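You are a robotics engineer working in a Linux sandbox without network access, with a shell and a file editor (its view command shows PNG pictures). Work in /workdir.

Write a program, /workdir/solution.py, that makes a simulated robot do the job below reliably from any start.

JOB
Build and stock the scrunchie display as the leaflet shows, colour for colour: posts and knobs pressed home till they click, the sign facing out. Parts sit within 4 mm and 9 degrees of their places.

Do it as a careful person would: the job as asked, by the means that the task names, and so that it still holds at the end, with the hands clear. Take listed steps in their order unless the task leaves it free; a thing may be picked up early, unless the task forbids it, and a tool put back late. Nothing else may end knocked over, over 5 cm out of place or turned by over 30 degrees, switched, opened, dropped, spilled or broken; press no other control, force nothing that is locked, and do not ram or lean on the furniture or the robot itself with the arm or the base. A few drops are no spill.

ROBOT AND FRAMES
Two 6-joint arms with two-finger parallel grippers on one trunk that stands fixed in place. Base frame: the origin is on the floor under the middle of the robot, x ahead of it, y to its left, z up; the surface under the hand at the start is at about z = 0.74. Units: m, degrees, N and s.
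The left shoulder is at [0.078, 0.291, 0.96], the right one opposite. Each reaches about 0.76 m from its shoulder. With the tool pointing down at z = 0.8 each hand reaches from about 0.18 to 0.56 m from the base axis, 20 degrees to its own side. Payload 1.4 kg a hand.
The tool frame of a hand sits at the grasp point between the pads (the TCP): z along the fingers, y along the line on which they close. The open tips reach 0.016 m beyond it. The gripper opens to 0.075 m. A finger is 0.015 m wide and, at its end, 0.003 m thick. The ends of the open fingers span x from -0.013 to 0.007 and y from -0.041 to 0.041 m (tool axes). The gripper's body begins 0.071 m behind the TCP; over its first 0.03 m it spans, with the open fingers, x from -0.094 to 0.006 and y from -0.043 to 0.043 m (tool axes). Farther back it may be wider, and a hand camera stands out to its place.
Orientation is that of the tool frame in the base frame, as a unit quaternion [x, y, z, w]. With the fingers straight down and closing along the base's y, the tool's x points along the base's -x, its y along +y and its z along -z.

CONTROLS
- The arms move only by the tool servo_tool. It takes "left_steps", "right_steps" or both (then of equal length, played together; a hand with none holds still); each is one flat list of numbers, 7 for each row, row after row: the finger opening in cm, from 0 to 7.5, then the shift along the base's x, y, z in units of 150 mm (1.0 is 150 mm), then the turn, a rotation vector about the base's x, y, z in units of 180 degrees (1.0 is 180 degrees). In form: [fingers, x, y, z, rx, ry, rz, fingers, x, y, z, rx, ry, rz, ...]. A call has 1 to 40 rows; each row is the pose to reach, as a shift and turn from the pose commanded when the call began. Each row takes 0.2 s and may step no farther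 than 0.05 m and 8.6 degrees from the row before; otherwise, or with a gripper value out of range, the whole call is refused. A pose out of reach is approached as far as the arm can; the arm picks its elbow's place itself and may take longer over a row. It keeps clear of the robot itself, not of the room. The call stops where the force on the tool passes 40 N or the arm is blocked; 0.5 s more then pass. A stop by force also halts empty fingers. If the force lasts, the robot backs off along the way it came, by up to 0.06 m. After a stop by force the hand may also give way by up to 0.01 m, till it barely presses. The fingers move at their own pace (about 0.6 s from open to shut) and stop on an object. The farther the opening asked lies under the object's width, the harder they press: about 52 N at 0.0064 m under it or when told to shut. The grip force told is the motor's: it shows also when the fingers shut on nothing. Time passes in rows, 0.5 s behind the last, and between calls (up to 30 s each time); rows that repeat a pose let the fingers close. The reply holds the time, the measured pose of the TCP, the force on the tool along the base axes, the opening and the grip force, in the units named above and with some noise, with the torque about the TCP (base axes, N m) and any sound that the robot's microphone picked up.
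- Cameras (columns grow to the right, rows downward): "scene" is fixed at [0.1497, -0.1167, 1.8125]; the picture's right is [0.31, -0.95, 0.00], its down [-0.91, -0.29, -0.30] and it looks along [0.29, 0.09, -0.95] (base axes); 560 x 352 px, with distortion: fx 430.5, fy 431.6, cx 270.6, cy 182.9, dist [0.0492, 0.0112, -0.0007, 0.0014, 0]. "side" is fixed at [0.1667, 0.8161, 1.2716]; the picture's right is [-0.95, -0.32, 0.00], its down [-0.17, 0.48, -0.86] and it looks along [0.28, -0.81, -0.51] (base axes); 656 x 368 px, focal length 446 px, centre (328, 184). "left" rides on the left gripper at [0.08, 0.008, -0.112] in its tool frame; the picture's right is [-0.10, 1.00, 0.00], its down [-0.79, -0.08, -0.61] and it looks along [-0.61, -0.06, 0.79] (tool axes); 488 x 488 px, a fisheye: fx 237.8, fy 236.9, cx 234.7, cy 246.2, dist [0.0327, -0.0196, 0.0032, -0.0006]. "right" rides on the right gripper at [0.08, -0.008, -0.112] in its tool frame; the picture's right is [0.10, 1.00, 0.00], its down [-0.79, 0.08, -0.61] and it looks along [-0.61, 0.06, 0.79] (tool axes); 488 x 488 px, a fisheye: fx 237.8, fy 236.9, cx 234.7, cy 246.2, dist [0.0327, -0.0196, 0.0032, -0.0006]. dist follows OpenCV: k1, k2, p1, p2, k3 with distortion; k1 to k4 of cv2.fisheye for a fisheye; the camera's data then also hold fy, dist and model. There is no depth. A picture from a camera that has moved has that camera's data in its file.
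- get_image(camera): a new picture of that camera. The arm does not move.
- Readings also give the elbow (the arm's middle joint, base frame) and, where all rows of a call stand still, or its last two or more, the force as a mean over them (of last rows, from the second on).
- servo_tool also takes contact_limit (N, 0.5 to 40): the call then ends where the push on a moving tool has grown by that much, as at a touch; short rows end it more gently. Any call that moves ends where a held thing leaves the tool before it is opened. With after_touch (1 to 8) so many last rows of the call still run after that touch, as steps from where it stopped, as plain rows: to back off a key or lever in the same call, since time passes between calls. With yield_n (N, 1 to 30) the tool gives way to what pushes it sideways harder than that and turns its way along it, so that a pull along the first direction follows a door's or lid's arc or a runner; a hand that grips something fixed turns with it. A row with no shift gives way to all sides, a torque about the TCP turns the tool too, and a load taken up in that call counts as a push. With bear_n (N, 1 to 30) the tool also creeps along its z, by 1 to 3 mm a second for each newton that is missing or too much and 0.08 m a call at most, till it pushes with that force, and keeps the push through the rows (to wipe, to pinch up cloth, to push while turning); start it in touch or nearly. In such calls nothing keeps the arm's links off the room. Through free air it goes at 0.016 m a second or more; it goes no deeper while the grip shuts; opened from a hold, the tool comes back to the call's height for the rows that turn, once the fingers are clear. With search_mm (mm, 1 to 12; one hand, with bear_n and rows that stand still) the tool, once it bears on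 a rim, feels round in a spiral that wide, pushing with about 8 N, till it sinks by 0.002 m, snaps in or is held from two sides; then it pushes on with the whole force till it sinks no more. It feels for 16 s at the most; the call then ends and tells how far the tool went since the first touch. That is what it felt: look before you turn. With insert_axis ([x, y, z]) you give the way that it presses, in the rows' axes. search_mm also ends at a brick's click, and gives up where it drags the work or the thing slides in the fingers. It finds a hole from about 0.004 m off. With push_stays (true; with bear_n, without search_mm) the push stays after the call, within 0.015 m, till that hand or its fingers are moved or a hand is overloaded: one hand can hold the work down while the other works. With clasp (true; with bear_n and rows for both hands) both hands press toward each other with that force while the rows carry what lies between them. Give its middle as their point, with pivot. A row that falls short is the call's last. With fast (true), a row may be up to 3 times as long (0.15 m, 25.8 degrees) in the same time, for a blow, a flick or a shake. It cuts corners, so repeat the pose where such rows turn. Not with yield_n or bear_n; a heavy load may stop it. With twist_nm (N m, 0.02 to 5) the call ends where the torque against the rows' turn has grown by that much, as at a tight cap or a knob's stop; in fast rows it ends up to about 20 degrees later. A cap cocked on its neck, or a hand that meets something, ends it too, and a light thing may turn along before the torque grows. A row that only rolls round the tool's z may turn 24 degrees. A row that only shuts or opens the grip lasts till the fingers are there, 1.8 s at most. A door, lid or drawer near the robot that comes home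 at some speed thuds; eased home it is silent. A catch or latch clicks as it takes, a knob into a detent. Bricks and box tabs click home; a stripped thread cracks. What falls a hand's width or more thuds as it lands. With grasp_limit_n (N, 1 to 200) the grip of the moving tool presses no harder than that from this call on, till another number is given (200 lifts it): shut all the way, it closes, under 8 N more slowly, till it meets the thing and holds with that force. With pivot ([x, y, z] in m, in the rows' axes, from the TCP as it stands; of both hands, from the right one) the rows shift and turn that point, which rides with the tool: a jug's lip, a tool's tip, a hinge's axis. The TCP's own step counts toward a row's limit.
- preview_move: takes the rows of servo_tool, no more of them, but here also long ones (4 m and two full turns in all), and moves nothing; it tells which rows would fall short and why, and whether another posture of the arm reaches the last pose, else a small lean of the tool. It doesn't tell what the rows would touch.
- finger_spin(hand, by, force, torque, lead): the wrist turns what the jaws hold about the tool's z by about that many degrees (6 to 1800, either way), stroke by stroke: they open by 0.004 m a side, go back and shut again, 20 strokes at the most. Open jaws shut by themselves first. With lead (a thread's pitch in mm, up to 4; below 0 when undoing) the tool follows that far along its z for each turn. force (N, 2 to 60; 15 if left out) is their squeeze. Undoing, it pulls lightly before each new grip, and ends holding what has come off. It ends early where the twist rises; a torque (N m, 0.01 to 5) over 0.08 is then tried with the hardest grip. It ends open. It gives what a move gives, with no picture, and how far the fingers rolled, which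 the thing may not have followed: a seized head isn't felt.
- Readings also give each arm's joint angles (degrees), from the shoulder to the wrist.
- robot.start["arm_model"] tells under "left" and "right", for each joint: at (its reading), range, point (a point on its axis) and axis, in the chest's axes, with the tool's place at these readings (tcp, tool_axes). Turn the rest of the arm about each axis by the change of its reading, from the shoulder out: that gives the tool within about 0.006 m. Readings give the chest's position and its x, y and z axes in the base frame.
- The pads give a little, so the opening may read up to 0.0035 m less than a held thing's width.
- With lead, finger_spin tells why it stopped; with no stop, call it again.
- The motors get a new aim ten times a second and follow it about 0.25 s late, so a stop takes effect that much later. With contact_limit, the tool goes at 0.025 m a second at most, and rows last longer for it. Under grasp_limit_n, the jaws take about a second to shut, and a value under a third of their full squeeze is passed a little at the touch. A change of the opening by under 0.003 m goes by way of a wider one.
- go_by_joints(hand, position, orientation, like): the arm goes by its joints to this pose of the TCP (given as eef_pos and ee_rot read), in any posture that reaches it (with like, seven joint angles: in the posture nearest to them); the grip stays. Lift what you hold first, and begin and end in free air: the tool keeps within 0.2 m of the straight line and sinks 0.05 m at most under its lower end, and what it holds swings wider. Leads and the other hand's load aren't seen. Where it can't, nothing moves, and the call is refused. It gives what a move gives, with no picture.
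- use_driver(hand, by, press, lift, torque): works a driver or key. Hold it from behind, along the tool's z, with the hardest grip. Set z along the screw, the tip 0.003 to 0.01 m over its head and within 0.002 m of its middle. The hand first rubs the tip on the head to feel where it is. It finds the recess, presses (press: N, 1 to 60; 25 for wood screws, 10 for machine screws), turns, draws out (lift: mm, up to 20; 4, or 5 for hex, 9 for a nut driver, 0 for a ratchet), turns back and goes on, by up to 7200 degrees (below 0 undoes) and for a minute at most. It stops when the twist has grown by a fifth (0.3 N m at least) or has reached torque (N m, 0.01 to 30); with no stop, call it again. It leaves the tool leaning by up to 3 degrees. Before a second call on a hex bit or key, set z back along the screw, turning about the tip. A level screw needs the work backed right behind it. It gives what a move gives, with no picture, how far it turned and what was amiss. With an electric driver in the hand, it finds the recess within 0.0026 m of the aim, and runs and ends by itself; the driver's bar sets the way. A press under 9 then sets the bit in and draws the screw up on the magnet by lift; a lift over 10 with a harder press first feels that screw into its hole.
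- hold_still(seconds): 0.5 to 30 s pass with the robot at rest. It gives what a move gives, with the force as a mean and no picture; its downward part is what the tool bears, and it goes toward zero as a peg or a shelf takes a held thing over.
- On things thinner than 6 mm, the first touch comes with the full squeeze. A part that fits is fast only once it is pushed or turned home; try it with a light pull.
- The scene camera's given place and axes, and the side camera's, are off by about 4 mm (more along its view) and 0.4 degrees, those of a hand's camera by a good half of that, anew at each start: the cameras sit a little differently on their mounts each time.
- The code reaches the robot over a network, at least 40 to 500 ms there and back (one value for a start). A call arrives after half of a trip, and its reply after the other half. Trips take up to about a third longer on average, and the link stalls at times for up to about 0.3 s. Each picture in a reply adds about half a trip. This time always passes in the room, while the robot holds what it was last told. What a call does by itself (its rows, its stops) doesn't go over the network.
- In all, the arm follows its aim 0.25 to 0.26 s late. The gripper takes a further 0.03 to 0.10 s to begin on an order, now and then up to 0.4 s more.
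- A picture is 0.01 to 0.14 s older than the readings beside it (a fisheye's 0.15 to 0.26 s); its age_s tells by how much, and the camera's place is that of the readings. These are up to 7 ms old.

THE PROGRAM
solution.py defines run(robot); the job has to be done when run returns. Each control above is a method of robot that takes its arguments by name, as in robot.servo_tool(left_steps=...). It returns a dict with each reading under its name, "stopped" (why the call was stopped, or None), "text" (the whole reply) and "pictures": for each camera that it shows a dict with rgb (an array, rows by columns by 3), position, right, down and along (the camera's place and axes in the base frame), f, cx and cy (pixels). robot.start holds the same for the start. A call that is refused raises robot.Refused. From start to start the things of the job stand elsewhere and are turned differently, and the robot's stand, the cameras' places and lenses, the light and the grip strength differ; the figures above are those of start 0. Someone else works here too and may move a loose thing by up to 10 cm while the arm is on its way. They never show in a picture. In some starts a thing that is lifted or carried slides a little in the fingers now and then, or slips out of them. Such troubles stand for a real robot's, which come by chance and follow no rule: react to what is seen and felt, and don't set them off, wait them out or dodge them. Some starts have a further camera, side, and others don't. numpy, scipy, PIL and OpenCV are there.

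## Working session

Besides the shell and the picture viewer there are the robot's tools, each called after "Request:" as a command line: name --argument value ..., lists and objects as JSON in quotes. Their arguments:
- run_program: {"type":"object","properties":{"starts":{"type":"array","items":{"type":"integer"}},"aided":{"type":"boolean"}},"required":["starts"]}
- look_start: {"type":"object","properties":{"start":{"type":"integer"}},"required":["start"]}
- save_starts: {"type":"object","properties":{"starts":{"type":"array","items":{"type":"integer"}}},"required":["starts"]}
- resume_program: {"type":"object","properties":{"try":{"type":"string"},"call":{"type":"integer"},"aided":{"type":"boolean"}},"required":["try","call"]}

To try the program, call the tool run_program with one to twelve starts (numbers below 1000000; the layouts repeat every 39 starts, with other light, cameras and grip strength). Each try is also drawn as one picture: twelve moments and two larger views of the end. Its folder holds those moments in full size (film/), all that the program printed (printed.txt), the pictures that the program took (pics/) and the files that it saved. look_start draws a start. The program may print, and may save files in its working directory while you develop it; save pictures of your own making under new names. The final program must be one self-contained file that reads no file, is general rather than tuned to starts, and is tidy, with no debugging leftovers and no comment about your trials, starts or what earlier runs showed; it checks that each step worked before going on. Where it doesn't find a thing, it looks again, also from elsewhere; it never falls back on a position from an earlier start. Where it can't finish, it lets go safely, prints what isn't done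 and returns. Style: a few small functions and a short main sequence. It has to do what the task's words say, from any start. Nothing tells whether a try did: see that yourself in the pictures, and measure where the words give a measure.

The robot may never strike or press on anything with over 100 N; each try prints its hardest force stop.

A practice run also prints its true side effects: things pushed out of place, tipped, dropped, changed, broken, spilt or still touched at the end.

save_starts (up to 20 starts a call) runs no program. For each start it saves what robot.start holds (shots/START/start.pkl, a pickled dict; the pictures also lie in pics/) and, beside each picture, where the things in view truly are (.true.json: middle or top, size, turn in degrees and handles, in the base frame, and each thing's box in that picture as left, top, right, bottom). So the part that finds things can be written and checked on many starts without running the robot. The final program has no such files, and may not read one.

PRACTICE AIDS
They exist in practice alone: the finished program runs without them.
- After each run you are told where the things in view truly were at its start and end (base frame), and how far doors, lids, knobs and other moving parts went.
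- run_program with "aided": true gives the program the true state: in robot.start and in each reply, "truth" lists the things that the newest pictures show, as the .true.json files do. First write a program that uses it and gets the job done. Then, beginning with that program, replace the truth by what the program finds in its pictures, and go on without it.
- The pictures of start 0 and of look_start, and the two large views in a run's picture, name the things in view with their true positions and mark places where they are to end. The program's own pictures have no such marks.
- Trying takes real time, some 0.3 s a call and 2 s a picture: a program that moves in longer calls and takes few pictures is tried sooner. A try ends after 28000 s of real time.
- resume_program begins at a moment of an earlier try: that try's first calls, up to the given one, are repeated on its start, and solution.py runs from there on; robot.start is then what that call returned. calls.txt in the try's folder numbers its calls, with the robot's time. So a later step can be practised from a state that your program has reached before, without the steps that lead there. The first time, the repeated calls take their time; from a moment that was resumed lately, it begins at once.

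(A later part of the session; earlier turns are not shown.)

```bash
cd /workdir; cat src/e2_watch.py src/c_world.py
```

```text
# ---------------------------------------------------------------- keeping track of the things

NEAR_HALF = dict(centre=(0.43, 0), half=(0.31, 0.68))


def resting_pose(world, kind, point):
    """How a loose part lies at this place: on the mat, on the table or, for a ring, leaning on the mat's edge."""
    mat = world.where(world.one("mat"))
    aside = place(inverse(mat), point)[1]
    beyond = abs(aside) - MAT_HALF[1]
    if kind == "knob":
        return pose([*point[:2], (MAT_Z if beyond < 0.003 else TABLE_Z) + KNOB_HALF])
    lean = np.interp(beyond, [-0.005, 0.004, 0.012, 0.022, 0.03], [0, 29, 22, 16, 0])
    height = np.interp(beyond, [0, 0.022, 0.03], [MAT_Z, TABLE_Z + 0.005, TABLE_Z]) + RING_HALF
    return pose([*point[:2], height], mat[:3, :3] @ turn(X, -np.sign(aside) * lean))


def loose_parts(world):
    return [thing for thing in world.things if thing.kind in ("ring", "knob") and not thing.parent]


def still_needed(world, kind, label):
    return sum(step[:2] == (kind, label) for step in steps()) - sum(part.fitted for part in world.all(kind, label))


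def sightings(world, view):
    """The rings and knobs in a view that are of a sort still needed and no piece of something else, the surest first."""
    taken = [(*thing.solid(world.where(thing)), 0.01) for thing in world.things
             if thing.kind in ("rack", "holder", "clutter", "plinth") or thing.kind == "sign" and not thing.held]
    found = []
    for sure, point, kind, label in sorted(find_rings(view) + find_knobs(view), key=lambda seen: -seen[0]):
        if still_needed(world, kind, label) and all(distance_to(point, *shape) > gap for *shape, gap in taken):
            taken.append((pose(point), HALF_SIZES[kind], True, HALF_SIZES["knob"][0] - 0.005))
            found.append((sure, point, kind, label))
    return found


def notice(world, name, picture, certain=None, **region):
    """Brings the list of loose rings and knobs up to date with what a picture shows; one may be certain to be there."""
    view, known = PlanView(world, name, picture, MAT_Z + 0.009, **region), loose_parts(world)
    for sure, point, kind, label in sightings(world, view):
        sight = point - world.camera(name, picture)[:3, 3]
        point = point + sight / sight[2] * (resting_pose(world, kind, point)[2, 3] - point[2])
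        same = [thing for thing in known
                if thing.kind == kind and np.linalg.norm((world.where(thing)[:3, 3] - point)[:2]) < 0.025]
        thing = same[0] if same else world.add(kind, pose(point), spread(0), label)
        if same:
            known.remove(thing)
        off = np.linalg.norm((world.where(thing)[:3, 3] - point)[:2])
        if not same or sure > thing.sure / 2 and off > (0.006 if thing is certain and kind == "ring" else 0.012):
            world.put(thing, resting_pose(world, kind, point), spread(0.004, 0.001))
            thing.maybe_lying = kind == "knob"
        if sure > thing.sure:
            thing.sure, thing.label = sure, label
    for thing in known:
        middle = world.where(thing)[:3, 3]
        in_view = view.at(view.shows * view.on_table, middle + spokes(12) * (thing.half[0] + 0.014)).min() > 0.99
        gone = in_view and view.at(view.bare, middle + spokes(12) * thing.half[0] * 0.65).mean() > 0.5
        if thing is not certain and (gone or not still_needed(world, thing.kind, thing.label)):
            world.remove(thing)


def picture_from(world, name):
    world.call("hold_still", seconds=0.5)
    return world.call("get_image", camera=name)["pictures"][name]


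def look(world, arm, *things):
    """Takes a picture with the hand's camera and refines the estimates of the arm and of these things."""
    picture = picture_from(world, arm.name)
    world.belief.restart((arm.name, "wobble"), spread(0.0008, 0.0008, 0.2, 0.2))
    if world.all("plinth"):
        world.match(arm.name, picture, [None, *map(world.one, ("mat", "plinth", "rack"))])
    if things:
        world.match(arm.name, picture, things)
    return picture


def look_from(world, arm, tool, *things):
    make_room(world, arm)
    travel(world, arm, tool)
    if arm.grip < WIDEST:
        set_grip(world, arm, WIDEST)
    return look(world, arm, *things)


def overview(world):
    for arm in world.arms.values():
        park(world, arm)
    return picture_from(world, "scene")


def views(world):
    """Pictures of the table: from above first and then, while more are asked for, from each hand."""
    yield "scene", overview(world)
    for arm in world.arms.values():
        for x, y in ((0.3, 0.05), (0.5, 0.1), (0.55, 0.38), (0.3, 0.35)):
            yield arm.name, look_from(world, arm, vantage(world, arm, np.array([x, y * arm.side, MAT_Z]), 0.93))
        park(world, arm)


def find_fixtures(world):
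    """Finds the mat, the plinth, the rack and what stands beside the mat."""
    for thing in list(world.things):
        world.remove(thing)
    mat = world.add("mat", pose([0.6, 0, MAT_Z - MAT_HALF[2]]), spread(0))
    for name, picture in views(world):
        mat_fit, frame = find_mat(PlanView(world, name, picture, MAT_Z, **NEAR_HALF))
        if mat_fit > 0.7:
            world.put(mat, shifted(frame, -MAT_HALF * Z), spread(0.01, 0, 1.5))
            plinth_fit, frame = find_plinth(PlanView(world, name, picture, PLINTH_Z, **NEAR_HALF))
            if plinth_fit > 0.4:
                break
    else:
        raise Setback("the mat and the plinth are not to be seen")
    world.match(name, picture, [mat, world.add("plinth", shifted(frame, -PLINTH_HALF * Z), spread(0.01, 0, 3))])
    rack = world.add("rack", world.where(mat) @ RACK_ON_MAT, spread(0.005, 0, 1))
    world.add("sign", SIGN_BY_RACK, spread(0.001, 0.0005, 0.5, 0.5), parent=rack)
    world.add("holder", shifted(SIGN_BY_RACK, (SIGN_SUNK - SIGN_HALF - HOLDER_HALF) * Z), spread(0), parent=rack)
    for frame, half in find_clutter(PlanView(world, name, picture, TABLE_Z + 0.01)):
        world.add("clutter", frame, spread(0), half=half)
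    notice(world, name, picture)


def survey(world):
    """Looks over the table from above for things that have been moved."""
    picture, plinth = overview(world), world.one("plinth")
    fit, frame = find_plinth(PlanView(world, "scene", picture, PLINTH_Z, **NEAR_HALF))
    frame, known = shifted(frame, -PLINTH_HALF * Z), world.where(plinth)
    if fit > 0.4 and apart(frame, known) > 0.015:
        world.put(plinth, frame @ pose(rotation=turn(Z, 180 * (frame[:3, 0] @ known[:3, 0] < 0))), spread(0.01, 0, 3))
        world.match("scene", picture, [plinth])
        world.belief.loosen(plinth, spread(0.002, 0, 1))
    notice(world, "scene", picture)


def viewpoints(world, arm, point, heights, swing=0):
    """Tool poses at these heights from which the hand's camera has a point in the middle of its picture, and how
    awkward each is. The wish is to be swung aside by swing from the direction in which the arm reaches for it."""
    heading = np.degrees(np.arctan2(*(point - arm_base(arm.side))[1::-1]))
    heights, swings, tilts = lattice(heights, range(-150, 151, 10), range(0, 41, 10)).reshape(-1, 3).T
    rotations = tool_rotation(heading + swings, tilts)
    sight = rotations @ unit(np.array([-0.3, 0, 1]))
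    tools = pose(point - sight * ((point[2] - heights) / sight[:, 2])[:, None], rotations)
    joints, spare = arm.joints_for(tools)
    room = gaps(world, arm, joints, WIDEST).min(1)
    cramped = np.maximum(12 - spare, 0) + 1000 * np.maximum(0.035 - room, 0) + 100 * ((spare < 4) | (room < 0.012))
    return tools, cramped + 25 * behind_stand(point - RING_R * X, tools @ arm.mount) + abs(swings - swing) / 6 + tilts / 15


def vantage(world, arm, point, height, swing=0):
    tools, awkward = viewpoints(world, arm, point, height + np.array([0, 0.04, 0.08]), swing)
    return tools[np.argmin(awkward + 100 * tools[:, 2, 3])]


def face_view(world, arm, sign):
    """A tool pose from which the hand's camera sees as much as it can of one of the sign's faces."""
    frame = world.where(sign)
    tools, awkward = viewpoints(world, arm, frame[:3, 3], (0.84, 0.87, 0.9, 0.93, 0.96))
    eyes = (tools @ arm.mount)[:, :3, 3]
    rays = np.linspace(place(frame, lattice((-1, -0.5, 0.5, 1), [0], (0, 1)).reshape(-1, 1, 3) * SIGN_HALF), eyes, 30)[2:]
    free = np.all([distance_to(rays, *shape) > 0 for *shape, _ in solids(world)], (0, 1))
    sight = eyes - frame[:3, 3]
    shown = free.mean(0) * np.minimum(abs(unit(sight) @ frame[:3, 1]), 0.6)
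    return tools[np.argmin(awkward - 100 * shown + 40 * np.linalg.norm(sight, axis=1))]


def find_hole(picture, camera, centre):
    """How much darker than the base round it a fallen knob's hole shows at best, and the knob's yaw and tip for that."""
    yaws, tips = lattice(np.arange(0, 360, 5), np.arange(80, 181, 8)).reshape(-1, 2).T
    frames = pose(centre, turn(Z, yaws) @ turn(Y, tips))
    base = np.vstack([spokes(12) * 0.002, spokes(12) * 0.0068]) - KNOB_HALF * Z
    light = sample(tints_of(picture), project(picture, camera, place(frames, base)))[..., 2]
    depth = np.sort(light[:, 12:], 1)[:, :3].mean(1) - light[:, :12].mean(1)
    depth *= frames[:, :3, 2] @ unit(centre - camera[:3, 3]) > 0.35
    return depth.max(), yaws[depth.argmax()], tips[depth.argmax()]


def look_round(world, knob):
    """Looks at a knob from all sides: if its hole shows, it has fallen over."""
    arm, finds = world.arms["left" if world.where(knob)[1, 3] > 0 else "right"], []
    for swing in (-110, -40, 40, 110):
        world.belief.loosen(knob, spread(0.003, 0.0005))
        picture = look_from(world, arm, vantage(world, arm, world.where(knob)[:3, 3], 0.81, swing), knob)
        finds.append(find_hole(picture, arm.camera(), world.where(knob)[:3, 3]))
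    (depth, yaw, tip), knob.maybe_lying = max(finds), False
    if depth > 0.48:
        back = TURN_BACK[min(TURN_BACK, key=lambda rest: abs(rest - tip))]
        world.put(knob, pose(world.where(knob)[:3, 3], turn(Z, yaw) @ turn(Y, back)), spread(0.001, 0.001))


def tell_posts(world, arm, picture):
    """For each seat of the rack and each length of post: how far up the seat's post has the colour of its foot."""
    rack, camera, heights = world.where(world.one("rack")), arm.camera(), np.arange(0.005, 0.09, 0.001)
    across = unit(np.cross(Z, place(inverse(rack), camera[:3, 3])))
    shafts = lattice(RACK_SEATS, [0], heights + RACK_HALF[2])[:, :, None] + np.outer([-0.0055, 0, 0.0055], across)
    pixels = project(picture, camera, place(rack, shafts)).reshape(len(RACK_SEATS), -1, 2)
    tints = sample(tints_of(picture), pixels).reshape(shafts.shape)
    shows = sample(world.hidden(arm.name, picture), pixels, 1).reshape(shafts.shape[:-1]) == 0
    foot = np.median(tints[:, heights < 0.04], 1, keepdims=True)
    wood = np.mean((ramp(np.linalg.norm((tints - foot) / [0.1, 0.04, 0.3], axis=-1), 2, 1) - 0.5) * shows, -1)
    return np.stack([wood[:, heights < length - TENON - PEG].sum(1) for length in POST_LENGTH.values()], 1)


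def get_bearings(world):
    """Each hand looks at the mat, the plinth and the rack, to learn where it truly is and which post stands where."""
    mat, plinth, rack = (world.where(world.one(kind)) for kind in ("mat", "plinth", "rack"))
    votes = 0
    for arm in world.arms.values():
        for point, height, swing in ((place(mat, [-0.13, 0.17 * arm.side, 0]), 0.96, 0), (plinth[:3, 3], 0.94, 30 * arm.side),
                                     (plinth[:3, 3], 0.92, -30 * arm.side), (rack[:3, 3] + 0.07 * Z, 0.93, 25 * arm.side)):
            picture = look_from(world, arm, vantage(world, arm, point, height, swing))
        votes = votes + tell_posts(world, arm, picture)
        park(world, arm)
    order = max(permutations(range(3)), key=lambda order: votes[range(3), order].sum())
    for x, k in zip(RACK_SEATS, order):
        world.add("post", pose([x, 0, RACK_HALF[2]]), spread(0.001, 0.0005, 0, 0.5), list(POST_LENGTH)[k], world.one("rack"))
    survey(world)


# ---------------------------------------------------------------- what the robot knows

class Thing:
    """A part or fixture. Its pose is counted from its parent: the arm or the thing that holds it, else the base."""

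    def __init__(self, kind, label, half):
        self.kind, self.label, self.half = kind, label, half
        self.frame, self.parent = None, None
        self.sure = self.support = self.in_view = 0.0
        self.maybe_lying = kind == "knob"

    @property
    def held(self):
        return isinstance(self.parent, Arm)

    @property
    def fitted(self):
        return isinstance(self.parent, Thing) and self.parent.kind == "plinth"

    def solid(self, frame):
        """The thing as a box or a cylinder: its pose, half sizes and whether it is round."""
        if self.kind == "post":
            half = POST_LENGTH[self.label] / 2
            return frame @ pose((half - TENON) * Z), np.array([POST_R, POST_R, half]), True
        return frame, self.half, self.kind in ("ring", "knob")

    def corners(self, frame):
        frame, half, is_round = self.solid(frame)
        level = spokes(12) if is_round else np.array([X + Y, X - Y, Y - X, -X - Y])
        return place(frame, np.vstack([level + Z, level - Z]) * half)


class Arm:
    """An arm's readings, and where its tool and camera truly are, by the errors estimated so far."""

    def __init__(self, name, belief, start):
        self.name, self.side, self.belief = name, HANDS[name], belief
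        self.joints, self.play, self.grip, self.halted = None, np.zeros(6), WIDEST, False
        self.read(start)
        self.command, self.mount = self.read_tool, inverse(self.read_tool) @ camera_pose(start["pictures"][name])
        errors = {"zero": np.radians([1.2, 1.2, 1.5, 3, 2.5, 3]), "sag": np.radians([0, 1.5, 1.5, 4, 4, 4]),
                  "backlash": np.radians([0.15] * 6), "base": spread(0.012, 0.008, 0, 0.9), "wobble": np.zeros(6),
                  "tool": spread(0.0015, 0.002, 0.3, 0.3), "mount": spread(0.003, 0.003, 0.25, 0.25)}
        for key, sd in errors.items():
            belief.restart((name, key), sd)

    def read(self, reply):
        self.opening = reply[self.name + "_width"]
        self.read_tool = pose(reply[self.name + "_eef_pos"], Rotation.from_quat(reply[self.name + "_ee_rot"]).as_matrix())
        joints = joints_for(self.side, self.read_tool)[0]
        self.play, self.joints = self.play if self.joints is None else self.play_at(joints), joints

    def play_at(self, joints):
        """On which side of its backlash each joint will rest (-1 to 1) at these readings."""
        change = joints - self.joints
        return np.clip(self.play + np.sign(change) * np.maximum(abs(change) - 0.1, 0) / 0.2, -1, 1)

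    def error(self, key):
        return self.belief[self.name, key]

    def joint_terms(self, joints):
        """The factors by which each kind of error turns the joints away from their readings."""
        tool, points, axes = forward(self.side, joints)
        weight = -np.cross(axes, place(tool, [HAND_CENTRE]) - points)[..., 2]
        return {"zero": 1, "sag": weight, "backlash": self.play_at(joints)}

    def offsets(self, joints):
        return np.degrees(sum(self.error(key) * factor for key, factor in self.joint_terms(joints).items()))

    def frames(self):
        """What stands before and after the ideal arm: its displaced mounting, and its displaced fingers."""
        base = pose(arm_base(self.side))
        return nudged(base, self.error("base")) @ inverse(base), nudged(pose(), self.error("tool"))

    def tools_at(self, joints):
        before, after = self.frames()
        return nudged(before @ forward(self.side, joints + self.offsets(joints))[0] @ after, self.error("wobble"))

    def joints_for(self, tools):
        """The readings at which the tool truly has these poses, and the degrees that the joints have to spare."""
        before, after = self.frames()
        true, spare = joints_for(self.side, inverse(before) @ nudged(tools, -self.error("wobble")) @ inverse(after))
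        joints = true - self.offsets(true - self.offsets(true))
        return joints, np.minimum(spare + 1, spare_of(joints))

    def tool(self):
        return self.tools_at(self.joints)

    def camera(self):
        return self.tool() @ nudged(self.mount, self.error("mount"))

    def tool_terms(self):
        """How each block of unknowns shifts and turns the tool."""
        tool, points, axes = forward(self.side, self.joints + self.offsets(self.joints))
        jacobian = np.hstack([np.cross(axes, tool[:3, 3] - points), axes]).T
        terms = {key: jacobian * factor for key, factor in self.joint_terms(self.joints).items()}
        terms.update(base=np.eye(6), tool=np.kron(np.eye(2), tool[:3, :3]), wobble=np.eye(6))
        terms["base"][:3, 3:] = np.cross(np.eye(3), tool[:3, 3] - arm_base(self.side)).T
        return {(self.name, key): block for key, block in terms.items()}


class World:
    """The poses of the things and the errors of the arms and cameras, estimated together from the pictures."""

    def __init__(self, robot):
        self.robot, self.things, self.belief = robot, [], Belief()
        self.clicked, self.grasps_tried = False, []
        self.arms = {name: Arm(name, self.belief, robot.start) for name in HANDS}
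        self.belief.restart("scene", spread(0.005, 0.007, 0.5, 0.5))

    def call(self, control, **arguments):
        reply = getattr(self.robot, control)(**arguments)
        for sound in re.findall("snap|pop", str(reply.get("heard"))):
            self.clicked = sound == "snap"
        if "left_eef_pos" in reply:
            for arm in self.arms.values():
                arm.read(reply)
        return reply

    def add(self, kind, frame, sd, label=None, parent=None, half=None):
        thing = Thing(kind, label, HALF_SIZES.get(kind, half))
        self.things.append(thing)
        self.belief.restart((thing, "swell"), [1.0])
        self.put(thing, frame, sd, parent)
        return thing

    def put(self, thing, frame, sd, parent=None):
        thing.frame, thing.parent = frame, parent
        self.belief.restart(thing, np.zeros(6))
        self.belief.loosen(thing, sd)

    def remove(self, thing):
        self.things.remove(thing)
        self.belief.forget(thing)
        self.belief.forget((thing, "swell"))

    def own_pose(self, thing):
        return nudged(thing.frame, self.belief[thing])

    def where(self, thing):
        """The pose in the base frame of a thing, or of an arm's tool."""
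        if isinstance(thing, Thing):
            return self.where(thing.parent) @ self.own_pose(thing)
        return thing.tool() if thing else pose()

    def load(self, arm):
        return next((thing for thing in self.things if thing.parent is arm), None)

    def all(self, kind, label=None):
        return [thing for thing in self.things if thing.kind == kind and label in (None, thing.label)]

    def one(self, kind, label=None):
        return self.all(kind, label)[0]

    def outline(self, thing, eye):
        if thing.kind == "plinth":
            filled = [post.label for post in self.all("post") if post.fitted]
            return plinth_outline(eye, [name for name in HOLE_X if name not in filled],
                                  not any(sign.fitted for sign in self.all("sign")))
        if thing.kind == "post":
            return post_outline(POST_LENGTH[thing.label], eye, thing.held)
        if thing.kind == "sign":
            return sign_outline(eye, 0 if thing.held else 0.012)
        if thing.kind == "rack":
            return block_outline(RACK_HALF, eye)
        return {"mat": mat_outline, "ring": ring_outline, "knob": knob_outline}[thing.kind](eye)

    def camera(self, name, picture):
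        """Where the camera truly stood for this picture, which must be from the present moment."""
        return self.arms[name].camera() if name in HANDS else nudged(camera_pose(picture), self.belief[name])

    def hidden(self, name, picture, with_fingers=True):
        """The pixels outside the lens's circle or behind the robot."""
        mask = np.zeros(picture["rgb"].shape[:2], np.float32)
        if name in HANDS:
            rows, columns = np.indices(mask.shape)
            mask[np.hypot(columns - picture["cx"], rows - picture["cy"]) > 1.09 * picture["f"]] = 1
            arm = self.arms[name]
            camera, half = inverse(arm.tool()) @ arm.camera(), arm.opening / 2
            finger = np.vstack([FINGER_FRONT, FINGER_BACK, FINGER_ROOT]) + half * Y
            shapes = [np.array([[x, y, z] for x, z in ((0.007, -0.062), (-0.01, -0.16), (-0.05, -0.07))
                                for y in (-half - 0.025, half + 0.025)])]
            for shape in shapes + [finger, finger * [1, -1, 1]] * with_fingers:
                cover(mask, project(picture, camera, shape))
        else:
            ball = 0.06 * np.vstack([spokes(8), Z, -Z])
            for arm in self.arms.values():
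                links = np.vstack([forward(arm.side, arm.joints)[1][:5], place(arm.tool(), [-0.1 * Z - 0.03 * X, -0.03 * Z]),
                                   arm.camera()[:3, 3]])
                for link in zip(links, links[1:]):
                    cover(mask, project(picture, camera_pose(picture), np.vstack([end + ball for end in link])))
        return cv2.dilate(mask, np.ones((3, 3)))

    def masks(self, name, picture, things):
        """For each of these things, the pixels in which the robot or another thing may stand before it."""
        camera, robot = self.camera(name, picture), self.hidden(name, picture)
        corners = {thing: thing.corners(self.where(thing)) for thing in self.things}
        depths = {thing: np.linalg.norm(points - camera[:3, 3], axis=1) for thing, points in corners.items()}
        shapes = {thing: project(picture, camera, points) for thing, points in corners.items()
                  if thing.kind in PARTS and np.min((points - camera[:3, 3]) @ camera[:3, 2]) > 0}
        masks = [robot.copy() if thing else self.hidden(name, picture, False) for thing in things]
        for thing, mask in zip(things, masks):
            for other, shape in shapes.items():
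                if other is not thing and (depths[other].mean() < depths[thing].max() if thing else other.held):
                    cover(mask, shape)
        return masks

    def edge_terms(self, name, picture, thing):
        """For a thing's edge points (thing None: the fingers): pixels, normals, colour cues, looseness and,
        for each block of unknowns, how it moves the points along their normals."""
        camera, arm = self.camera(name, picture), self.arms.get(name)
        frame = self.where(thing or arm)
        rows = np.vstack(self.outline(thing, place(inverse(frame), camera[:3, 3])) if thing
                         else finger_outline(arm.opening))
        points = place(frame, rows[:, :3])
        pixels = project(picture, camera, points)
        slopes = np.stack([project(picture, camera, points + 1e-5 * axis) - pixels for axis in (X, Y, Z)], 1) / 1e-5
        along, outward = (np.einsum("ni,nij->nj", rows[:, k:k + 3] @ frame[:3, :3].T, slopes) for k in (3, 6))
        normals = unit(along[:, ::-1] * [1, -1])
        normals *= np.sign(np.sum(normals * outward, 1))[:, None]
        pull = np.einsum("nij,nj->ni", slopes, normals)
        pixels[behind_stand(points, camera)] = -99

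        def about(origin, axes=pose()):
            return np.hstack([pull, np.cross(points - origin[:3, 3], pull)]) @ np.kron(np.eye(2), axes[:3, :3])

        terms = {(name, "mount"): -about(camera, arm.tool())} if arm else {name: -about(camera)}
        if thing:
            terms[thing, "swell"] = np.hypot(0.3, 0.0002 * np.linalg.norm(pull, axis=1))[:, None]
            terms[thing] = about(frame, self.where(thing.parent))
            if isinstance(thing.parent, Thing):
                terms[thing.parent] = about(self.where(thing.parent))
            if arm and not thing.held:
                terms.update({key: -about(arm.tool()) @ block for key, block in arm.tool_terms().items()})
        return pixels, normals, rows[:, 9:12], np.hypot(0.7, rows[:, 12] * np.linalg.norm(pull, axis=1)), terms

    def match(self, name, picture, things):
        """Updates all the estimates from one picture of these things (None among them: the fingers)."""
        for thing in filter(None, things):
            self.belief.restart((thing, "swell"), [1.0])
        belief, start = self.belief, self.belief.mean.copy()
        for narrowing in (1.0, 0.06):
            found = []
            for thing, mask in zip(things, self.masks(name, picture, things)):
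                pixels, normals, cues, floor, terms = self.edge_terms(name, picture, thing)
                jacobian = np.zeros((len(pixels), len(belief.mean)))
                for key, block in terms.items():
                    jacobian[:, belief.index[key]] = block
                distance, strength, clear = find_edges(picture, mask, pixels, normals, cues, 30)
                done = jacobian @ (belief.mean - start) - (terms[thing, "swell"] @ belief[thing, "swell"] if thing else 0)
                found.append((jacobian, distance + done[:, None], strength, floor, clear))
            jacobian, distance, strength, floor, clear = map(np.concatenate, zip(*found))
            columns = np.flatnonzero(jacobian.any(0))
            evidence, information, support = settle(jacobian[:, columns], belief.covariance[np.ix_(columns, columns)],
                                                    distance, strength, floor, (belief.mean - start)[columns], narrowing)
            gain = belief.gain(columns, information)
            belief.mean = start + gain @ evidence
        belief.covariance = belief.covariance - gain @ information @ belief.covariance[columns]
        belief.covariance = (belief.covariance + belief.covariance.T) / 2
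        cuts = np.cumsum([len(part[0]) for part in found])[:-1]
        for thing, share, shows in zip(things, np.split(support, cuts), np.split(clear, cuts)):
            if thing:
                thing.support, thing.in_view = share[shows].sum() / max(shows.sum(), 1), shows.mean()
```

```bash
cd /workdir; cat src/b_vision.py; cat dev/replay.py; cat dev/full.py; cat dev/harness.py
```

```text
# ---------------------------------------------------------------- outlines of the things

# How the logarithm of R, G and B changes from the inside of an edge to its outside.
ANY, BRIGHTER, WARMER = np.zeros(3), np.ones(3) / 3, np.array([3.0, -1.8, -1.2])
FINGER_FRONT = np.array([[0.0076, 0.0018, 0.0121], [0.0076, 0.0064, -0.0141], [0.0076, 0.0204, -0.0477]])
FINGER_BACK = np.array([[-0.0179, 0, 0], [-0.038, 0, -0.032]])
FINGER_ROOT = np.array([[0.007, 0.027, -0.062], [0.007, -0.002, -0.062], [-0.005, 0, 0.016]])


def edge(points, along, outward, cue, slack=0.0):
    """Rows of: point, direction along the edge, outward direction, colour cue, looseness of the model."""
    return np.hstack([np.broadcast_to(part, (len(points), np.size(part) if np.ndim(part) < 2 else 3))
                      for part in (points, along, outward, cue, slack)])


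def line(a, b, outward, cue, step, slack=0.0):
    count = max(1, round(np.linalg.norm(b - a) / step))
    return edge(a + (np.arange(count)[:, None] + 0.5) / count * (b - a), unit(b - a), outward, cue, slack)


def spokes(count):
    return turn(Z, np.arange(count) * 360 / count) @ X


def rectangle(centre, half, step, cue_for):
    """The four sides of a level rectangle; cue_for(a point of a side, its outward direction) gives the cue."""
    sides = [(centre + out * half, np.cross(Z, out) * half, out) for out in (X, -X, Y, -Y)]
    return [line(mid - arm, mid + arm, out, cue_for(mid, out), step) for mid, arm, out in sides]


def mat_outline(eye):
    rows = np.vstack(rectangle(0 * Z, MAT_HALF, 0.008, lambda mid, out: WARMER))
    rows[:, 2] = np.where(np.sum((eye - rows[:, :3]) * rows[:, 6:9], 1) > 0, -1, 1) * MAT_HALF[2]
    return [rows[(rows[:, 6] < 0.5) | (abs(rows[:, 1]) > 0.27)]]


def block_outline(half, eye):
    """The top of a wooden block: warmer than the mat behind it, brighter than its own sides."""
    return rectangle(half * Z, half, 0.005, lambda mid, out: -BRIGHTER if (eye - mid) @ out > 0 else -WARMER)


def plinth_outline(eye, open_holes, open_slot):
    top, ring = PLINTH_HALF * Z, spokes(12)
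    rows = block_outline(PLINTH_HALF, eye)
    rows += [edge(top + [HOLE_X[name], HOLE_Y, 0] + HOLE_R * ring, np.cross(Z, ring), ring, BRIGHTER)
             for name in open_holes]
    return rows + rectangle(top + SLOT_Y * Y, SLOT_HALF, 0.004, lambda mid, out: BRIGHTER) * open_slot


def rod_outline(low, high, radius, eye, step):
    across = unit(np.cross(Z, eye))
    return [line(low * Z + out * radius, high * Z + out * radius, out, ANY, step) for out in (across, -across)]


def rim_outline(height, radius, eye, end):
    """The half of a rod's upper (end 1) or lower (end -1) rim that shows against the background."""
    ring = spokes(16)
    ring = ring[ring @ unit(eye * [1, 1, 0]) * end * np.sign(eye[2] - height) < -0.3]
    return [edge(height * Z + radius * ring, np.cross(Z, ring), ring, ANY, 0.0003)]


def post_outline(length, eye, free_tenon):
    """A post's origin is the middle of the shoulder above its tenon."""
    top = length - TENON
    rows = rod_outline(0.002, top - PEG - 0.002, POST_R, eye, 0.003) + rod_outline(top - 0.004, top, PEG_R, eye, 0.002)
    rows += rim_outline(top - 0.0005, PEG_R, eye, 1) + rim_outline(0, POST_R, eye, -1)
    if free_tenon:
        rows += rod_outline(-TENON + 0.002, -0.006, TENON_R, eye, 0.002) + rim_outline(-TENON + 0.001, TENON_R, eye, -1)
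    return rows


def ring_outline(eye):
    ring = spokes(48)
    core, along = ring * (RING_R - RING_TUBE), np.cross(Z, ring)
    out = unit(np.cross(along, eye - core))
    out *= np.sign(np.sum(out * ring, 1))[:, None]
    return [edge(core + out * [RING_TUBE, RING_TUBE, RING_HALF + 0.0005], along, out, ANY, 0.0011)]


def knob_outline(eye):
    view = unit(eye)
    side = unit(np.cross(view, X + 0.01 * Y))
    out = spokes(40)[:, :2] @ [side, np.cross(view, side)]
    points = KNOB_R * (out + view * KNOB_R / np.linalg.norm(eye))
    return [edge(points, np.cross(view, out), out, ANY, 0.0002)[abs(points[:, 2]) < KNOB_HALF - 0.002]]


def sign_outline(eye, sunk):
    """The edges between a face that shows and one that does not; sunk is how much of the foot is hidden."""
    rows = []
    for a, b in ((X, Y), (X, Z), (Y, Z)):
        arm = np.cross(a, b) * SIGN_HALF
        for face, other in [(i * a, j * b) for i in (1, -1) for j in (1, -1)]:
            mid = (face + other) * SIGN_HALF
            if ((eye - mid) @ face > 0) != ((eye - mid) @ other > 0):
                rows.append(line(mid - arm, mid + arm, face + other, ANY, 0.003))
    return [part[part[:, 2] >= sunk - SIGN_HALF[2]] for part in rows]


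def finger_outline(opening):
    rows = []
    for side in (1, -1):
        tip, knee, hip = (FINGER_FRONT + Y * opening / 2) * [1, side, 1]
        back = (FINGER_BACK + Y * opening / 2) * [1, side, 1]
        rows += [line(tip, knee, side * Y, BRIGHTER, 0.003), line(knee, hip, side * Y, BRIGHTER, 0.003),
                 line(*back, -side * Y, BRIGHTER, 0.005), line(tip - side * 0.0015 * Y, tip, X + Z, BRIGHTER, 0.0005)]
    return rows


# ---------------------------------------------------------------- matching outlines with a picture

def find_edges(picture, hidden, pixels, normals, cues, reach):
    """Colour steps along the normal of each pixel: their distances from it, and how well each fits the cue (0 to 1)."""
    steps = np.arange(-reach - 3, reach + 4)
    rays = pixels[:, None] + steps[:, None] * normals[:, None]
    across, rgb = normals[:, None, ::-1] * [1, -1], picture["rgb"].astype(np.float32)
    colour = sum(sample(rgb, rays + k * across) for k in (-1, 0, 1)) / 3
    size = np.linalg.norm(gaussian_filter1d(colour, 0.8, axis=1, order=1), axis=2)
    slope = gaussian_filter1d(np.log(colour + 12), 1.0, axis=1, order=1)
    grey = slope.mean(2)
    fit = np.where(cues.any(1)[:, None], np.einsum("nsc,nc->ns", slope, cues),
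                   np.hypot(0.6 * grey, 2.5 * np.linalg.norm(slope - grey[..., None], axis=2)))
    before, here, after = size[:, :-2], size[:, 1:-1], size[:, 2:]
    distance = steps[1:-1] + 0.5 * (before - after) / np.minimum(before - 2 * here + after, -1e-6)
    clear = cv2.dilate(sample(hidden, rays, 1), np.ones((1, 5)))[:, 1:-1] == 0
    peak = (here > before) & (here >= after) & clear
    return np.where(peak, distance, 0), np.clip((fit[:, 1:-1] - 0.02) / 0.08, 0, 1) * peak, clear[:, reach + 2]


def settle(jacobian, covariance, distance, strength, floor, step, narrowing):
    """Pairs edge points with colour steps, from the prior's range down to the pixel.
    Returns the evidence (vector and information matrix) and how well each point is matched."""
    leeway = narrowing * np.sqrt(np.sum(jacobian @ covariance * jacobian, 1))
    for share in (1.2, 0.9, 0.7, 0.5, 0.35, 0.25, 0.17, 0.12, 0.08, 0.04, 0, 0):
        sigma = np.hypot(share * leeway, floor)
        near = strength * np.exp(-0.5 * ((distance - (jacobian @ step)[:, None]) / sigma[:, None]) ** 2)
        total = near.sum(1)
        support = total / (total + 0.15)
        target, weight = np.sum(near * distance, 1) / (total + 1e-9), support / (2.5 * sigma ** 2)
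        evidence, information = jacobian.T @ (weight * target), jacobian.T @ (jacobian * weight[:, None])
        step = np.linalg.solve(np.eye(len(step)) + covariance @ information, covariance @ evidence)
    return evidence, information, support


class Belief:
    """One Gaussian over named blocks of unknowns."""

    def __init__(self):
        self.index, self.mean, self.covariance = {}, np.zeros(0), np.zeros((0, 0))

    def __getitem__(self, name):
        return self.mean[self.index[name]]

    def restart(self, name, sd):
        if name not in self.index:
            self.index[name] = len(self.mean) + np.arange(len(sd))
            self.mean, self.covariance = np.pad(self.mean, (0, len(sd))), np.pad(self.covariance, (0, len(sd)))
        rows = self.index[name]
        self.mean[rows] = self.covariance[rows] = self.covariance[:, rows] = 0
        self.loosen(name, sd)

    def loosen(self, name, sd):
        """sd: a deviation for each unknown, or a matrix whose rows are independent ways to be off."""
        ways = np.diag(sd) if np.ndim(sd) == 1 else sd
        self.covariance[np.ix_(self.index[name], self.index[name])] += ways.T @ ways

    def forget(self, name):
        keep = np.setdiff1d(np.arange(len(self.mean)), self.index.pop(name))
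        self.mean, self.covariance = self.mean[keep], self.covariance[np.ix_(keep, keep)]
        self.index = {key: np.searchsorted(keep, rows) for key, rows in self.index.items()}

    def gain(self, rows, information):
        prior = self.covariance[np.ix_(rows, rows)]
        return self.covariance[:, rows] @ np.linalg.inv(np.eye(len(rows)) + information @ prior)


def spread(shift, lift=0.0, spin=0.0, tip=0.0):
    """Deviations of a pose: level shift and lift (m), spin about z and tip (degrees)."""
    return np.r_[shift, shift, lift, np.radians([tip, tip, spin])]
"""python replay.py RUN : runs the program against the pictures of a finished try (moves are taken as ideal)"""
import sys,os; sys.path.insert(0,'/workdir/dev')
import harness, lib, geo, glob, shutil
from harness import *
run=sys.argv[1]; num=run.split('start')[1]; D=f'/workdir/runs/{run}'; os.chdir(D)
for f in ('trace.txt',):
    if os.path.exists(f): os.remove(f)
files=[f for f in sorted(glob.glob(D+'/pics/*.png')) if int(os.path.basename(f)[:3])>0]
class Fake:
    class Refused(Exception): pass
    start=geo.start(num)
    def __init__(s):
        s.tool={h:pose(s.start[h+'_eef_pos'],Rotation.from_quat(s.start[h+'_ee_rot']).as_matrix()) for h in HANDS}
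        s.mount={h:inverse(s.tool[h])@camera_pose(s.start['pictures'][h]) for h in HANDS}; s.w={h:0.075 for h in HANDS}; s.k=0
    def reply(s,**k):
        o=dict(text='',stopped=None,**k)
        for h in HANDS: o.update({h+'_eef_pos':s.tool[h][:3,3],h+'_ee_rot':Rotation.from_matrix(s.tool[h][:3,:3]).as_quat(),h+'_width':s.w[h],h+'_ft_force':0})
        return o
    def upcoming(s):
        if s.k>=len(files): raise harness.Stop()
        f=files[s.k]; name=f.split('_')[-1][:-4]; p=geo.loadpic(f)
        return name,p,(camera_pose(p)@inverse(s.mount[name]) if name in HANDS else None),int(os.path.basename(f)[:3])
    def hold_still(s,**k):
        name,p,t,n=s.upcoming()
        if t is not None:
            d=twist_between(s.tool[name],t)
            if np.linalg.norm(d[:3])>0.008 or np.linalg.norm(d[3:])>0.06: log('DIVERGE',n,dbg.fmt(d))
            s.tool[name]=t
        return s.reply()
    def get_image(s,camera):
        name,p,t,n=s.upcoming(); s.k+=1; S['n']=n-1
        if name!=camera: print('camera differs at',n); raise harness.Stop()
        return dict(pictures={name:p})
    def servo_tool(s,**k):
        F=sys._getframe(1); names=[]
        while F: names.append((F.f_code.co_name,F.f_locals)); F=F.f_back
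        L=dict(reversed(names)); arm=L['servo']['arm']; h=arm.name; o={}
        if 'play' in L:
            for j in L['play']['path']: s.tool[h]=forward(arm.side,np.array(j))[0]; arm.read(s.reply())
        if arm.grip>0: s.w[h]=arm.grip
        elif 'take' in L: s.w[h]=WIDTH[L['take']['part'].kind]
        if 'bear_down' in L:
            name,p,t,n=s.upcoming(); P=L['push_in']; s.tool[h]=shifted(P['target'],-(0.005+P['rise'])*Z)
            if t is None or t[2,3]>P['target'][2,3]+0.012: o['heard']='snap'
            else: s.tool[h]=shifted(P['target'],-0.005*Z)
        return s.reply(**o)
harness.go(Fake(),None,int(sys.argv[2]) if len(sys.argv)>2 else 9)
import sys; sys.path.insert(0,'/workdir/dev')
import harness
def run(robot): harness.go(robot,None,5)
"""dev wrappers: log calls, snapshots and overlays"""
import re, pickle, time, os, sys, cv2, traceback, functools, numpy as np
import lib, dbg
from lib import *
np.set_printoptions(precision=4,suppress=True,linewidth=200)
S={'n':0,'truth':None,'t0':time.time(),'w':None}
def log(*a):
    with open('trace.txt','a') as f: print(f"{S['n']:3d}",*a,file=f)
class Spy:
    def __init__(s,robot): s.r=robot; s.start=robot.start; s.Refused=robot.Refused; S['truth']=robot.start.get('truth')
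    def __getattr__(s,n):
        def f(**k):
            o=getattr(s.r,n)(**k); S['n']+=1
            if o.get('truth'): S['truth']=o['truth']
            if n=='servo_tool':
                h='left' if 'left_steps' in k else 'right'; opt={a:b for a,b in k.items() if 'steps' not in a and a!='insert_axis'}
                if o.get('stopped') or 'heard' in o or opt: log('  servo',h,opt,'stopped',str(o.get('stopped'))[-75:-40],'heard',o.get('heard'),'w',o[h+'_width'],'F',o[h+'_ft_force'],[v for a,v in o.items() if 'went' in a])
                extra=[l for l in o['text'].split('\n') if not re.match(r'(time|left_|right_|chest|truth|heard|left joints|right joints)',l)]
                if extra and len(extra[0])>3 and not o.get('stopped'): log('   text',str(extra)[:300])
            return o
        return f
def near(w,t):
    T=S['truth']
    if not T or t.kind not in PARTS+('plinth',): return ''
    f=t.solid(w.where(t))[0]; key={'ring':'scrunchie','post':str(t.label)+' post','knob':'knob','sign':'sign','plinth':'plinth'}[t.kind]
    c=[x for x in T if key in x['name']]
    if not c: return ''
    x=min(c,key=lambda x:np.linalg.norm(x['centre']-f[:3,3]))
    d=f[:3,3]-x['centre']
    if np.linalg.norm(d)>0.05: return ''
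    return f"err {np.round(d*1000,1)} tilt {x['tilt']:.0f}/{np.degrees(np.arccos(min(1,f[2,2]))):.0f}"
_match=World.match
def match(w,name,pic,things):
    S['w']=w; probe=sys._getframe(1).f_code.co_name.startswith(('tell_','votes_'))
    if not probe:
        r,w.robot=w.robot,None; os.makedirs('snap',exist_ok=True); k=S['k']=S.get('k',0)+1
        if S.get('snapn')!=S['n']: S['snapn']=S['n']; pickle.dump((w,name,pic,S['truth']),open(f'snap/{S["n"]:03d}_{name}.pkl','wb'))
        w.robot=r; before={t:w.where(t) for t in things if t}; tool=w.arms[name].tool() if name in HANDS else None
    _match(w,name,pic,things)
    if probe: return
    if S.get('ovn')!=S['n']: S['ovn']=S['n']; S['ov']=[]
    S['ov']+=[t for t in things if t not in S['ov']]; os.makedirs('ov',exist_ok=True)
    cv2.imwrite(f'ov/{S["n"]:03d}_{name}.jpg',dbg.overlay(w,name,pic,[t for t in S['ov'] if t is None or t in w.things])[:,:,::-1])
    log('   ',name,dbg.fmt(twist_between(tool,w.arms[name].tool())) if tool is not None and None in things else '',*[f"{t.kind[:3]} {t.support:.2f}/{t.in_view:.1f} "+(dbg.fmt(twist_between(before[t],w.where(t)))+' '+near(w,t) if t.kind in PARTS else '') for t in things if t])
def traced(name,show):
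    f=getattr(lib,name)
    @functools.wraps(f)
    def g(*a,**k):
        o=f(*a,**k); log(name,show(o,*a,**k)); return o
    setattr(lib,name,g)
class Stop(BaseException): pass
def go(robot,main=None,limit=2):
    World.match=match
    traced('plan_move',lambda m,w,parts,goal,rise:f"{m.thing.kind} {m.thing.label} at {w.where(m.thing)[:3,3].round(3)} cost {m.cost:.1f} {m.arm.name} tilt {np.degrees(np.arctan2(-m.hold[2,0],-m.hold[2,2])):.0f} {'direct' if m.goal is goal else 'relay'}")
    traced('sightings',lambda o,*a:[f"{l or k} {s:.2f} {p[0]:.3f},{p[1]:.3f}" for s,p,k,l in o])
    def nose_log(o,w,arm,*a):
        L=sys._getframe(2).f_locals
        if 'corner_place' in L: return f"{1000*L['corner_place']().round(4)}"
        if 'nose' not in L or 'misses' not in L: return ''
        return f"{1000*(L['nose'](arm.tool())-L['nose'](L['aim'](L['rise'])))[:3,3].round(4)} rot {np.degrees(twist_between(L['aim'](0),arm.tool())[3:]).round(1)} pass {L.get('misses')}"
    traced('come_down',nose_log); traced('bear_down',nose_log); traced('feel_forward',nose_log)
    _glide=lib.glide
    def glide(w,arm,*a,**k):
        o=_glide(w,arm,*a,**k); L=sys._getframe(1).f_locals
        if sys._getframe(1).f_code.co_name in ('slot_in','lower'): log('  slot',dbg.fmt(twist_between(pose(),inverse(L['aim'](0)@w.own_pose(L['sign']))@w.where(L['sign']))),'F',o[arm.name+'_ft_force'],'lag',(1000*(arm.command-arm.read_tool)[:3,3]).round(1))
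        return o
    lib.glide=glide
    _play=lib.play
    def play(w,arm,path,**k):
        o=_play(w,arm,path,**k); F=sys._getframe(1); who=F.f_code.co_name
        if who=='glide': who=sys._getframe(3).f_code.co_name
        m=(arm.read_tool-forward(arm.side,np.array(path[-1]))[0])[:3,3]*1000
        if S.get('all') or np.linalg.norm(m)>6 and who in ('travel','take','arrive'): log('  MISS',who,m.round(),'j',arm.joints.round(),'dj',(arm.joints-path[-1]).round(1),'F',o[arm.name+'_ft_force'])
        return o
    lib.play=play
    traced('tell_posts',lambda o,*a:o.round(0).tolist())
    def pr(*a):
        log('PRINT',*a); print(S['n'],*a); S['bad']=S.get('bad',0)+('Setback' in a[0])
        if S['bad']>=limit: raise Stop()
    lib.print=pr
    try: (main or lib.run)(Spy(robot))
    except Stop: pass
    except Exception: traceback.print_exc(file=sys.stdout)
    print('calls',S['n'],'real',round(time.time()-S['t0']))
def restore(robot,run,call):
    import glob
    w,name,pic,S['truth']=pickle.load(open(glob.glob(f'/workdir/runs/{run}/snap/{call:03d}_*.pkl')[0],'rb')); w.robot=robot; w.clicked=False; S['n']=call
    if name in HANDS: w.match(name,pic,[None,w.one('mat'),w.one('plinth'),w.one('rack')])
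    return w,name,pic

def resume(robot,run,call,first,last=99,limit=2):
    """go on with the job from step number first"""
    def main(r):
        w,name,pic=restore(r,run,call)
        for step in list(lib.steps())[first:last]: lib.attempt(w,lib.fit,*step)
        lib.overview(w)
    go(robot,main,limit)
```

```bash
cd /workdir/dev; export OMP_NUM_THREADS=1; sed -n 1,40p geo.py; ls ../shots | head -3; ls ../runs/051_start252; ls ../runs/051_start252/pics | head; ls ../runs/051_start252/pics | grep png | wc -l
```

```text
import numpy as np, cv2, json, glob, pickle
from scipy.spatial.transform import Rotation as Rot
np.set_printoptions(precision=4,suppress=True,linewidth=170)
def camR(p): return np.array([p['right'],p['down'],p['along']],float).T
def proj_cam(p,X):
    X=np.asarray(X,float); x,y,z=X[...,0],X[...,1],X[...,2]
    fy=p.get('fy',p['f']); d=p.get('dist')
    if p.get('model')=='fisheye':
        r=np.hypot(x,y)+1e-12; t=np.arctan2(r,z); t2=t*t
        s=t*(1+t2*(d[0]+t2*(d[1]+t2*(d[2]+t2*d[3]))))/r
        u,v=x*s,y*s
    else:
        u,v=x/z,y/z
        if d is not None:
            r2=u*u+v*v; k=1+r2*(d[0]+r2*(d[1]+r2*d[4]))
            u,v=u*k+2*d[2]*u*v+d[3]*(r2+2*u*u), v*k+d[2]*(r2+2*v*v)+2*d[3]*u*v
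    return np.stack([p['f']*u+p['cx'],fy*v+p['cy']],-1)
def proj(p,X): return proj_cam(p,(np.asarray(X,float)-p['position'])@camR(p))
def truth(s):
    T={}
    for f in glob.glob(f'/workdir/shots/{s}/pics/*.true.json'):
        for t in json.load(open(f))['things']: T[(t['name'],tuple(t['centre']))]=t
    return list(T.values())
def start(s): return pickle.load(open(f'/workdir/shots/{s}/start.pkl','rb'))
def warp(p,o,ex,ey,w,h):
    g=np.asarray(o)+np.arange(w)[None,:,None]*np.asarray(ex)+np.arange(h)[:,None,None]*np.asarray(ey)
    uv=proj(p,g).astype(np.float32)
    return cv2.remap(p['rgb'],uv[...,0],uv[...,1],cv2.INTER_CUBIC)
def save(n,im): cv2.imwrite('/workdir/tmp/'+n+'.png',np.ascontiguousarray(im[...,::-1]) if im.ndim==3 else im)
def loadpic(f):
    p=json.load(open(f[:-4]+'.json'))
    for k in('position','right','down','along'): p[k]=np.array(p[k])
    p['rgb']=cv2.imread(f)[...,::-1].copy(); return p
def grid(ims,n):
    ims=list(ims)
    while len(ims)%n: ims.append(np.zeros_like(ims[0]))
    return np.vstack([np.hstack(ims[i:i+n]) for i in range(0,len(ims),n)])
COL=dict(pink=(255,0,255),gold=(255,160,0),cream=(130,130,130),green=(0,160,0),teal=(0,200,220),red=(255,0,0),knob=(0,0,0),plinth=(140,70,20),table=(200,200,0),none=(0,0,255))
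def scatter(pts,xr,yr,size=(600,420)):
    im=np.full((size[1],size[0],3),255,np.uint8); f=lambda x,y:(int((x-xr[0])/(xr[1]-xr[0])*size[0]),int((yr[1]-y)/(yr[1]-yr[0])*size[1]))
0
1
10
calls.txt
film
film.png
pics
printed.txt
solution.py
000_left.json
000_left.png
000_right.json
000_right.png
000_scene.json
000_scene.png
000_side.json
000_side.png
005_scene.json
005_scene.png
124
```

Request:
save_starts --starts '[252]'

```text
shots/252: start.pkl, pics/000_scene.true.json, pics/000_right.true.json, pics/000_left.true.json, pics/000_side.true.json
```

```bash
cd /workdir/dev; export OMP_NUM_THREADS=1; time timeout 550 python replay.py 051_start252 3; tail -70 ../runs/051_start252/trace.txt | cut -c1-220
```

```text
148 Setback: the post does not go in
camera differs at 154
calls 153 real 22
102     left  pos 0.27/0.7 [ 0.2 -0.   0.9][-0.2  0.4  0.1] 
103 come_down [  0.7 -68.7   9.9] rot [-6.4 -4.8 -8. ] pass 6
104 come_down [ -3.1 -16.1  10. ] rot [-1.7 -1.8 -2.4] pass 6
105 feel_forward [-22.8  20.6 -44.9] rot [ 8.5  6.1 -0.4] pass 6
106 come_down [-3.6 -1.1  7.6] rot [-0.5 -0.6 -0.7] pass 7
106 DIVERGE 109 [  8.   86.  -15.7][ 8.4  8.4 10.4]
109     left [-0.1 -0.1 -0. ][-0.1  0.1 -0.1] mat 0.68/0.1  pli 0.65/0.8  rac 0.75/0.8 
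109     left  pos 0.30/0.6 [ 0.2 -0.2 -0.1][0.  0.1 0. ] 
109     left  pos 0.33/0.7 [ 0.2  0.3 -4. ][ 0.1  0.1 -0. ] 
110 come_down [  2.  -67.    7.7] rot [-6.3 -5.2 -7.8] pass 7
111 come_down [ -1.7 -20.    9.2] rot [-1.7 -2.  -2.3] pass 7
112 feel_forward [-21.   15.3 -45.9] rot [ 8.5  6.1 -0.4] pass 7
113 come_down [-1.7 -6.7  7.3] rot [-0.5 -0.7 -0.6] pass 8
113 DIVERGE 117 [13.  85.8 -1.3][12.6 12.1 10.6]
117     left [-0.  -0.3 -0.2][-0.1 -0.1  0. ] mat 0.71/0.2  pli 0.66/0.8  rac 0.82/0.8 
117     left  pos 0.42/0.6 [-0.2 -0.  -0.4][-0.3  0.4  0.2] 
117     left  pos 0.54/0.7 [ 0.1 -0.4 -4.6][-0.6  0.4  0.3] 
118 come_down [  5.  -72.1  -6.6] rot [-9.4 -7.6 -8.2] pass 8
119 come_down [  0.3 -20.1   5.9] rot [-2.6 -2.7 -2.4] pass 8
120 feel_forward [-19.9  17.3 -47.2] rot [ 8.3  6.1 -0.4] pass 8
121 come_down [ 0.4 -5.6  6.7] rot [-0.7 -0.9 -0.6] pass 9
121 DIVERGE 121 [125.9 180.8  -0.1][ 6.7 10.4 25.4]
121     left [-0.2 -0.   0.5][ 0.1 -0.1  0. ] mat 0.48/0.2  pli 0.62/0.7  rac 0.81/0.8 
121     left  pos 0.31/0.7 [0.3 0.2 0.1][ 0.5 -0.  -0.2] 
121     left  pos 0.52/0.7 [ 0.5  1.9 -0.6][0.  0.4 0. ] 
122 come_down [ -72.9 -125.8   -5.7] rot [ -4.9  -6.4 -18.7] pass 9
123 come_down [-28.2 -37.1   6.1] rot [-1.2 -2.6 -5.4] pass 9
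124 feel_forward [-30.7   8.9 -47.1] rot [ 8.8  5.9 -1.3] pass 9
125 come_down [-12.8 -10.8   6.7] rot [-0.4 -0.9 -1.5] pass 10
125 DIVERGE 124 [141.8 190.6 -31.3][ 6.8 10.4 25.9]
124     left [-0.7 -0.7  0.6][ 0.  -0.   0.1] mat 0.43/0.2  pli 0.62/0.7  rac 0.83/0.7 
124     left  pos 0.10/0.1 [-0.   0.1  0. ][-0.  0.  0.] 
124     left  pos 0.16/0.2 [-0.2  0.5 -8.6][ 0.1  0.1 -0. ] 
125 come_down [ -85.6 -131.7   15.8] rot [ -4.8  -6.6 -19.3] pass 10
126 come_down [-28.6 -37.8  12.8] rot [-1.3 -2.5 -5.5] pass 10
127 feel_forward [-27.6  10.2 -45.1] rot [ 8.7  6.1 -1.3] pass 10
128 come_down [-9.4 -9.2  8.8] rot [-0.4 -0.8 -1.5] pass 11
128 DIVERGE 131 [140.5 187.6 -18.2][ 6.8 10.8 26.1]
131     left [-0.6 -0.5 -0.4][ 0.1 -0.   0. ] mat 0.42/0.2  pli 0.58/0.7  rac 0.82/0.7 
131     left  pos 0.16/0.2 [-0.2  0.1  0.8][-0.  -0.1  0. ] 
131     left  pos 0.20/0.2 [-0.  -0.   1.2][ 0. -0. -0.] 
132 come_down [ -85.5 -130.2    7.3] rot [ -4.8  -6.9 -19.5] pass 11
133 come_down [-31.7 -37.1  10.2] rot [-1.2 -2.7 -5.5] pass 11
134 feel_forward [-32.1  11.7 -45.3] rot [ 8.7  5.9 -1.4] pass 11
135 come_down [-13.4  -9.4   8. ] rot [-0.4 -0.9 -1.5] pass 12
135 DIVERGE 134 [ 35.6 173.1  -6.5][ 6.8 10.7 21.3]
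134     left [0.5 1.  0.2][0.  0.1 0.2] mat 0.57/0.2  pli 0.60/0.8  rac 0.72/0.5 
134     left  pos 0.28/0.7 [-0.   0.3 -0.1][ 0.1 -0.3 -0. ] 
134     left  pos 0.34/0.7 [ 0.5 -0.2 -4.7][-0.4 -0.2  0.1] 
135 come_down [ -16.3 -122.6   -0.8] rot [ -5.4  -6.4 -15.9] pass 12
136 come_down [ -7.6 -33.4   7.7] rot [-1.2 -2.6 -4.6] pass 12
137 feel_forward [-23.1  13.9 -46.4] rot [ 8.7  6.  -1.1] pass 12
138 come_down [-4.1 -7.1  7.2] rot [-0.3 -0.9 -1.3] pass 13
138 DIVERGE 137 [ 25.2 171.  -22.9][ 6.9 10.7 21. ]
137     left [-0.2 -0.5 -0.1][-0.   0.  -0.1] mat 0.53/0.2  pli 0.61/0.8  rac 0.72/0.4 
137     left  pos 0.18/0.7 [ 0.4 -0.  -0.1][0.1 0.2 0. ] 
137     left  pos 0.26/0.7 [-0.7 -0.2 -1. ][ 0.5 -0.7 -0.1] 
138 come_down [  -4.1 -126.7    9.5] rot [ -5.7  -6.6 -15.5] pass 13
139 come_down [ -3.6 -39.8  10.9] rot [-1.2 -2.8 -4.5] pass 13
140 feel_forward [-21.7   8.4 -45.6] rot [ 8.7  5.8 -1. ] pass 13
141 come_down [ -1.8 -14.3   8.2] rot [-0.3 -1.  -1.2] pass 14
141 DIVERGE 145 [ 21.2 179.9 -19.8][ 6.7  9.4 21.1]
145     left [-0.4 -0.3 -0.2][-0.   0.1  0. ] mat 0.53/0.2  pli 0.62/0.8  rac 0.70/0.4 
145     left  pos 0.26/0.7 [ 0.2  0.1 -0.1][-0.1  0.3  0.1] 
145     left  pos 0.35/0.7 [ 0.1  0.5 -2.7][-0.5 -0.   0.1] 
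146 come_down [   0.2 -133.     7.8] rot [ -5.5  -5.2 -15.6] pass 14
147 come_down [ -0.7 -41.3  10.3] rot [-1.2 -2.3 -4.6] pass 14
148 feel_forward [-19.7   8.8 -45.8] rot [ 8.7  6.  -1.1] pass 14
148 PRINT Setback: the post does not go in
152 DIVERGE 154 [ 221.5 -469.  -121.9][ -0.3 -23.  -79.6]
real	0m22.854s
user	0m22.092s
sys	0m1.141s
```

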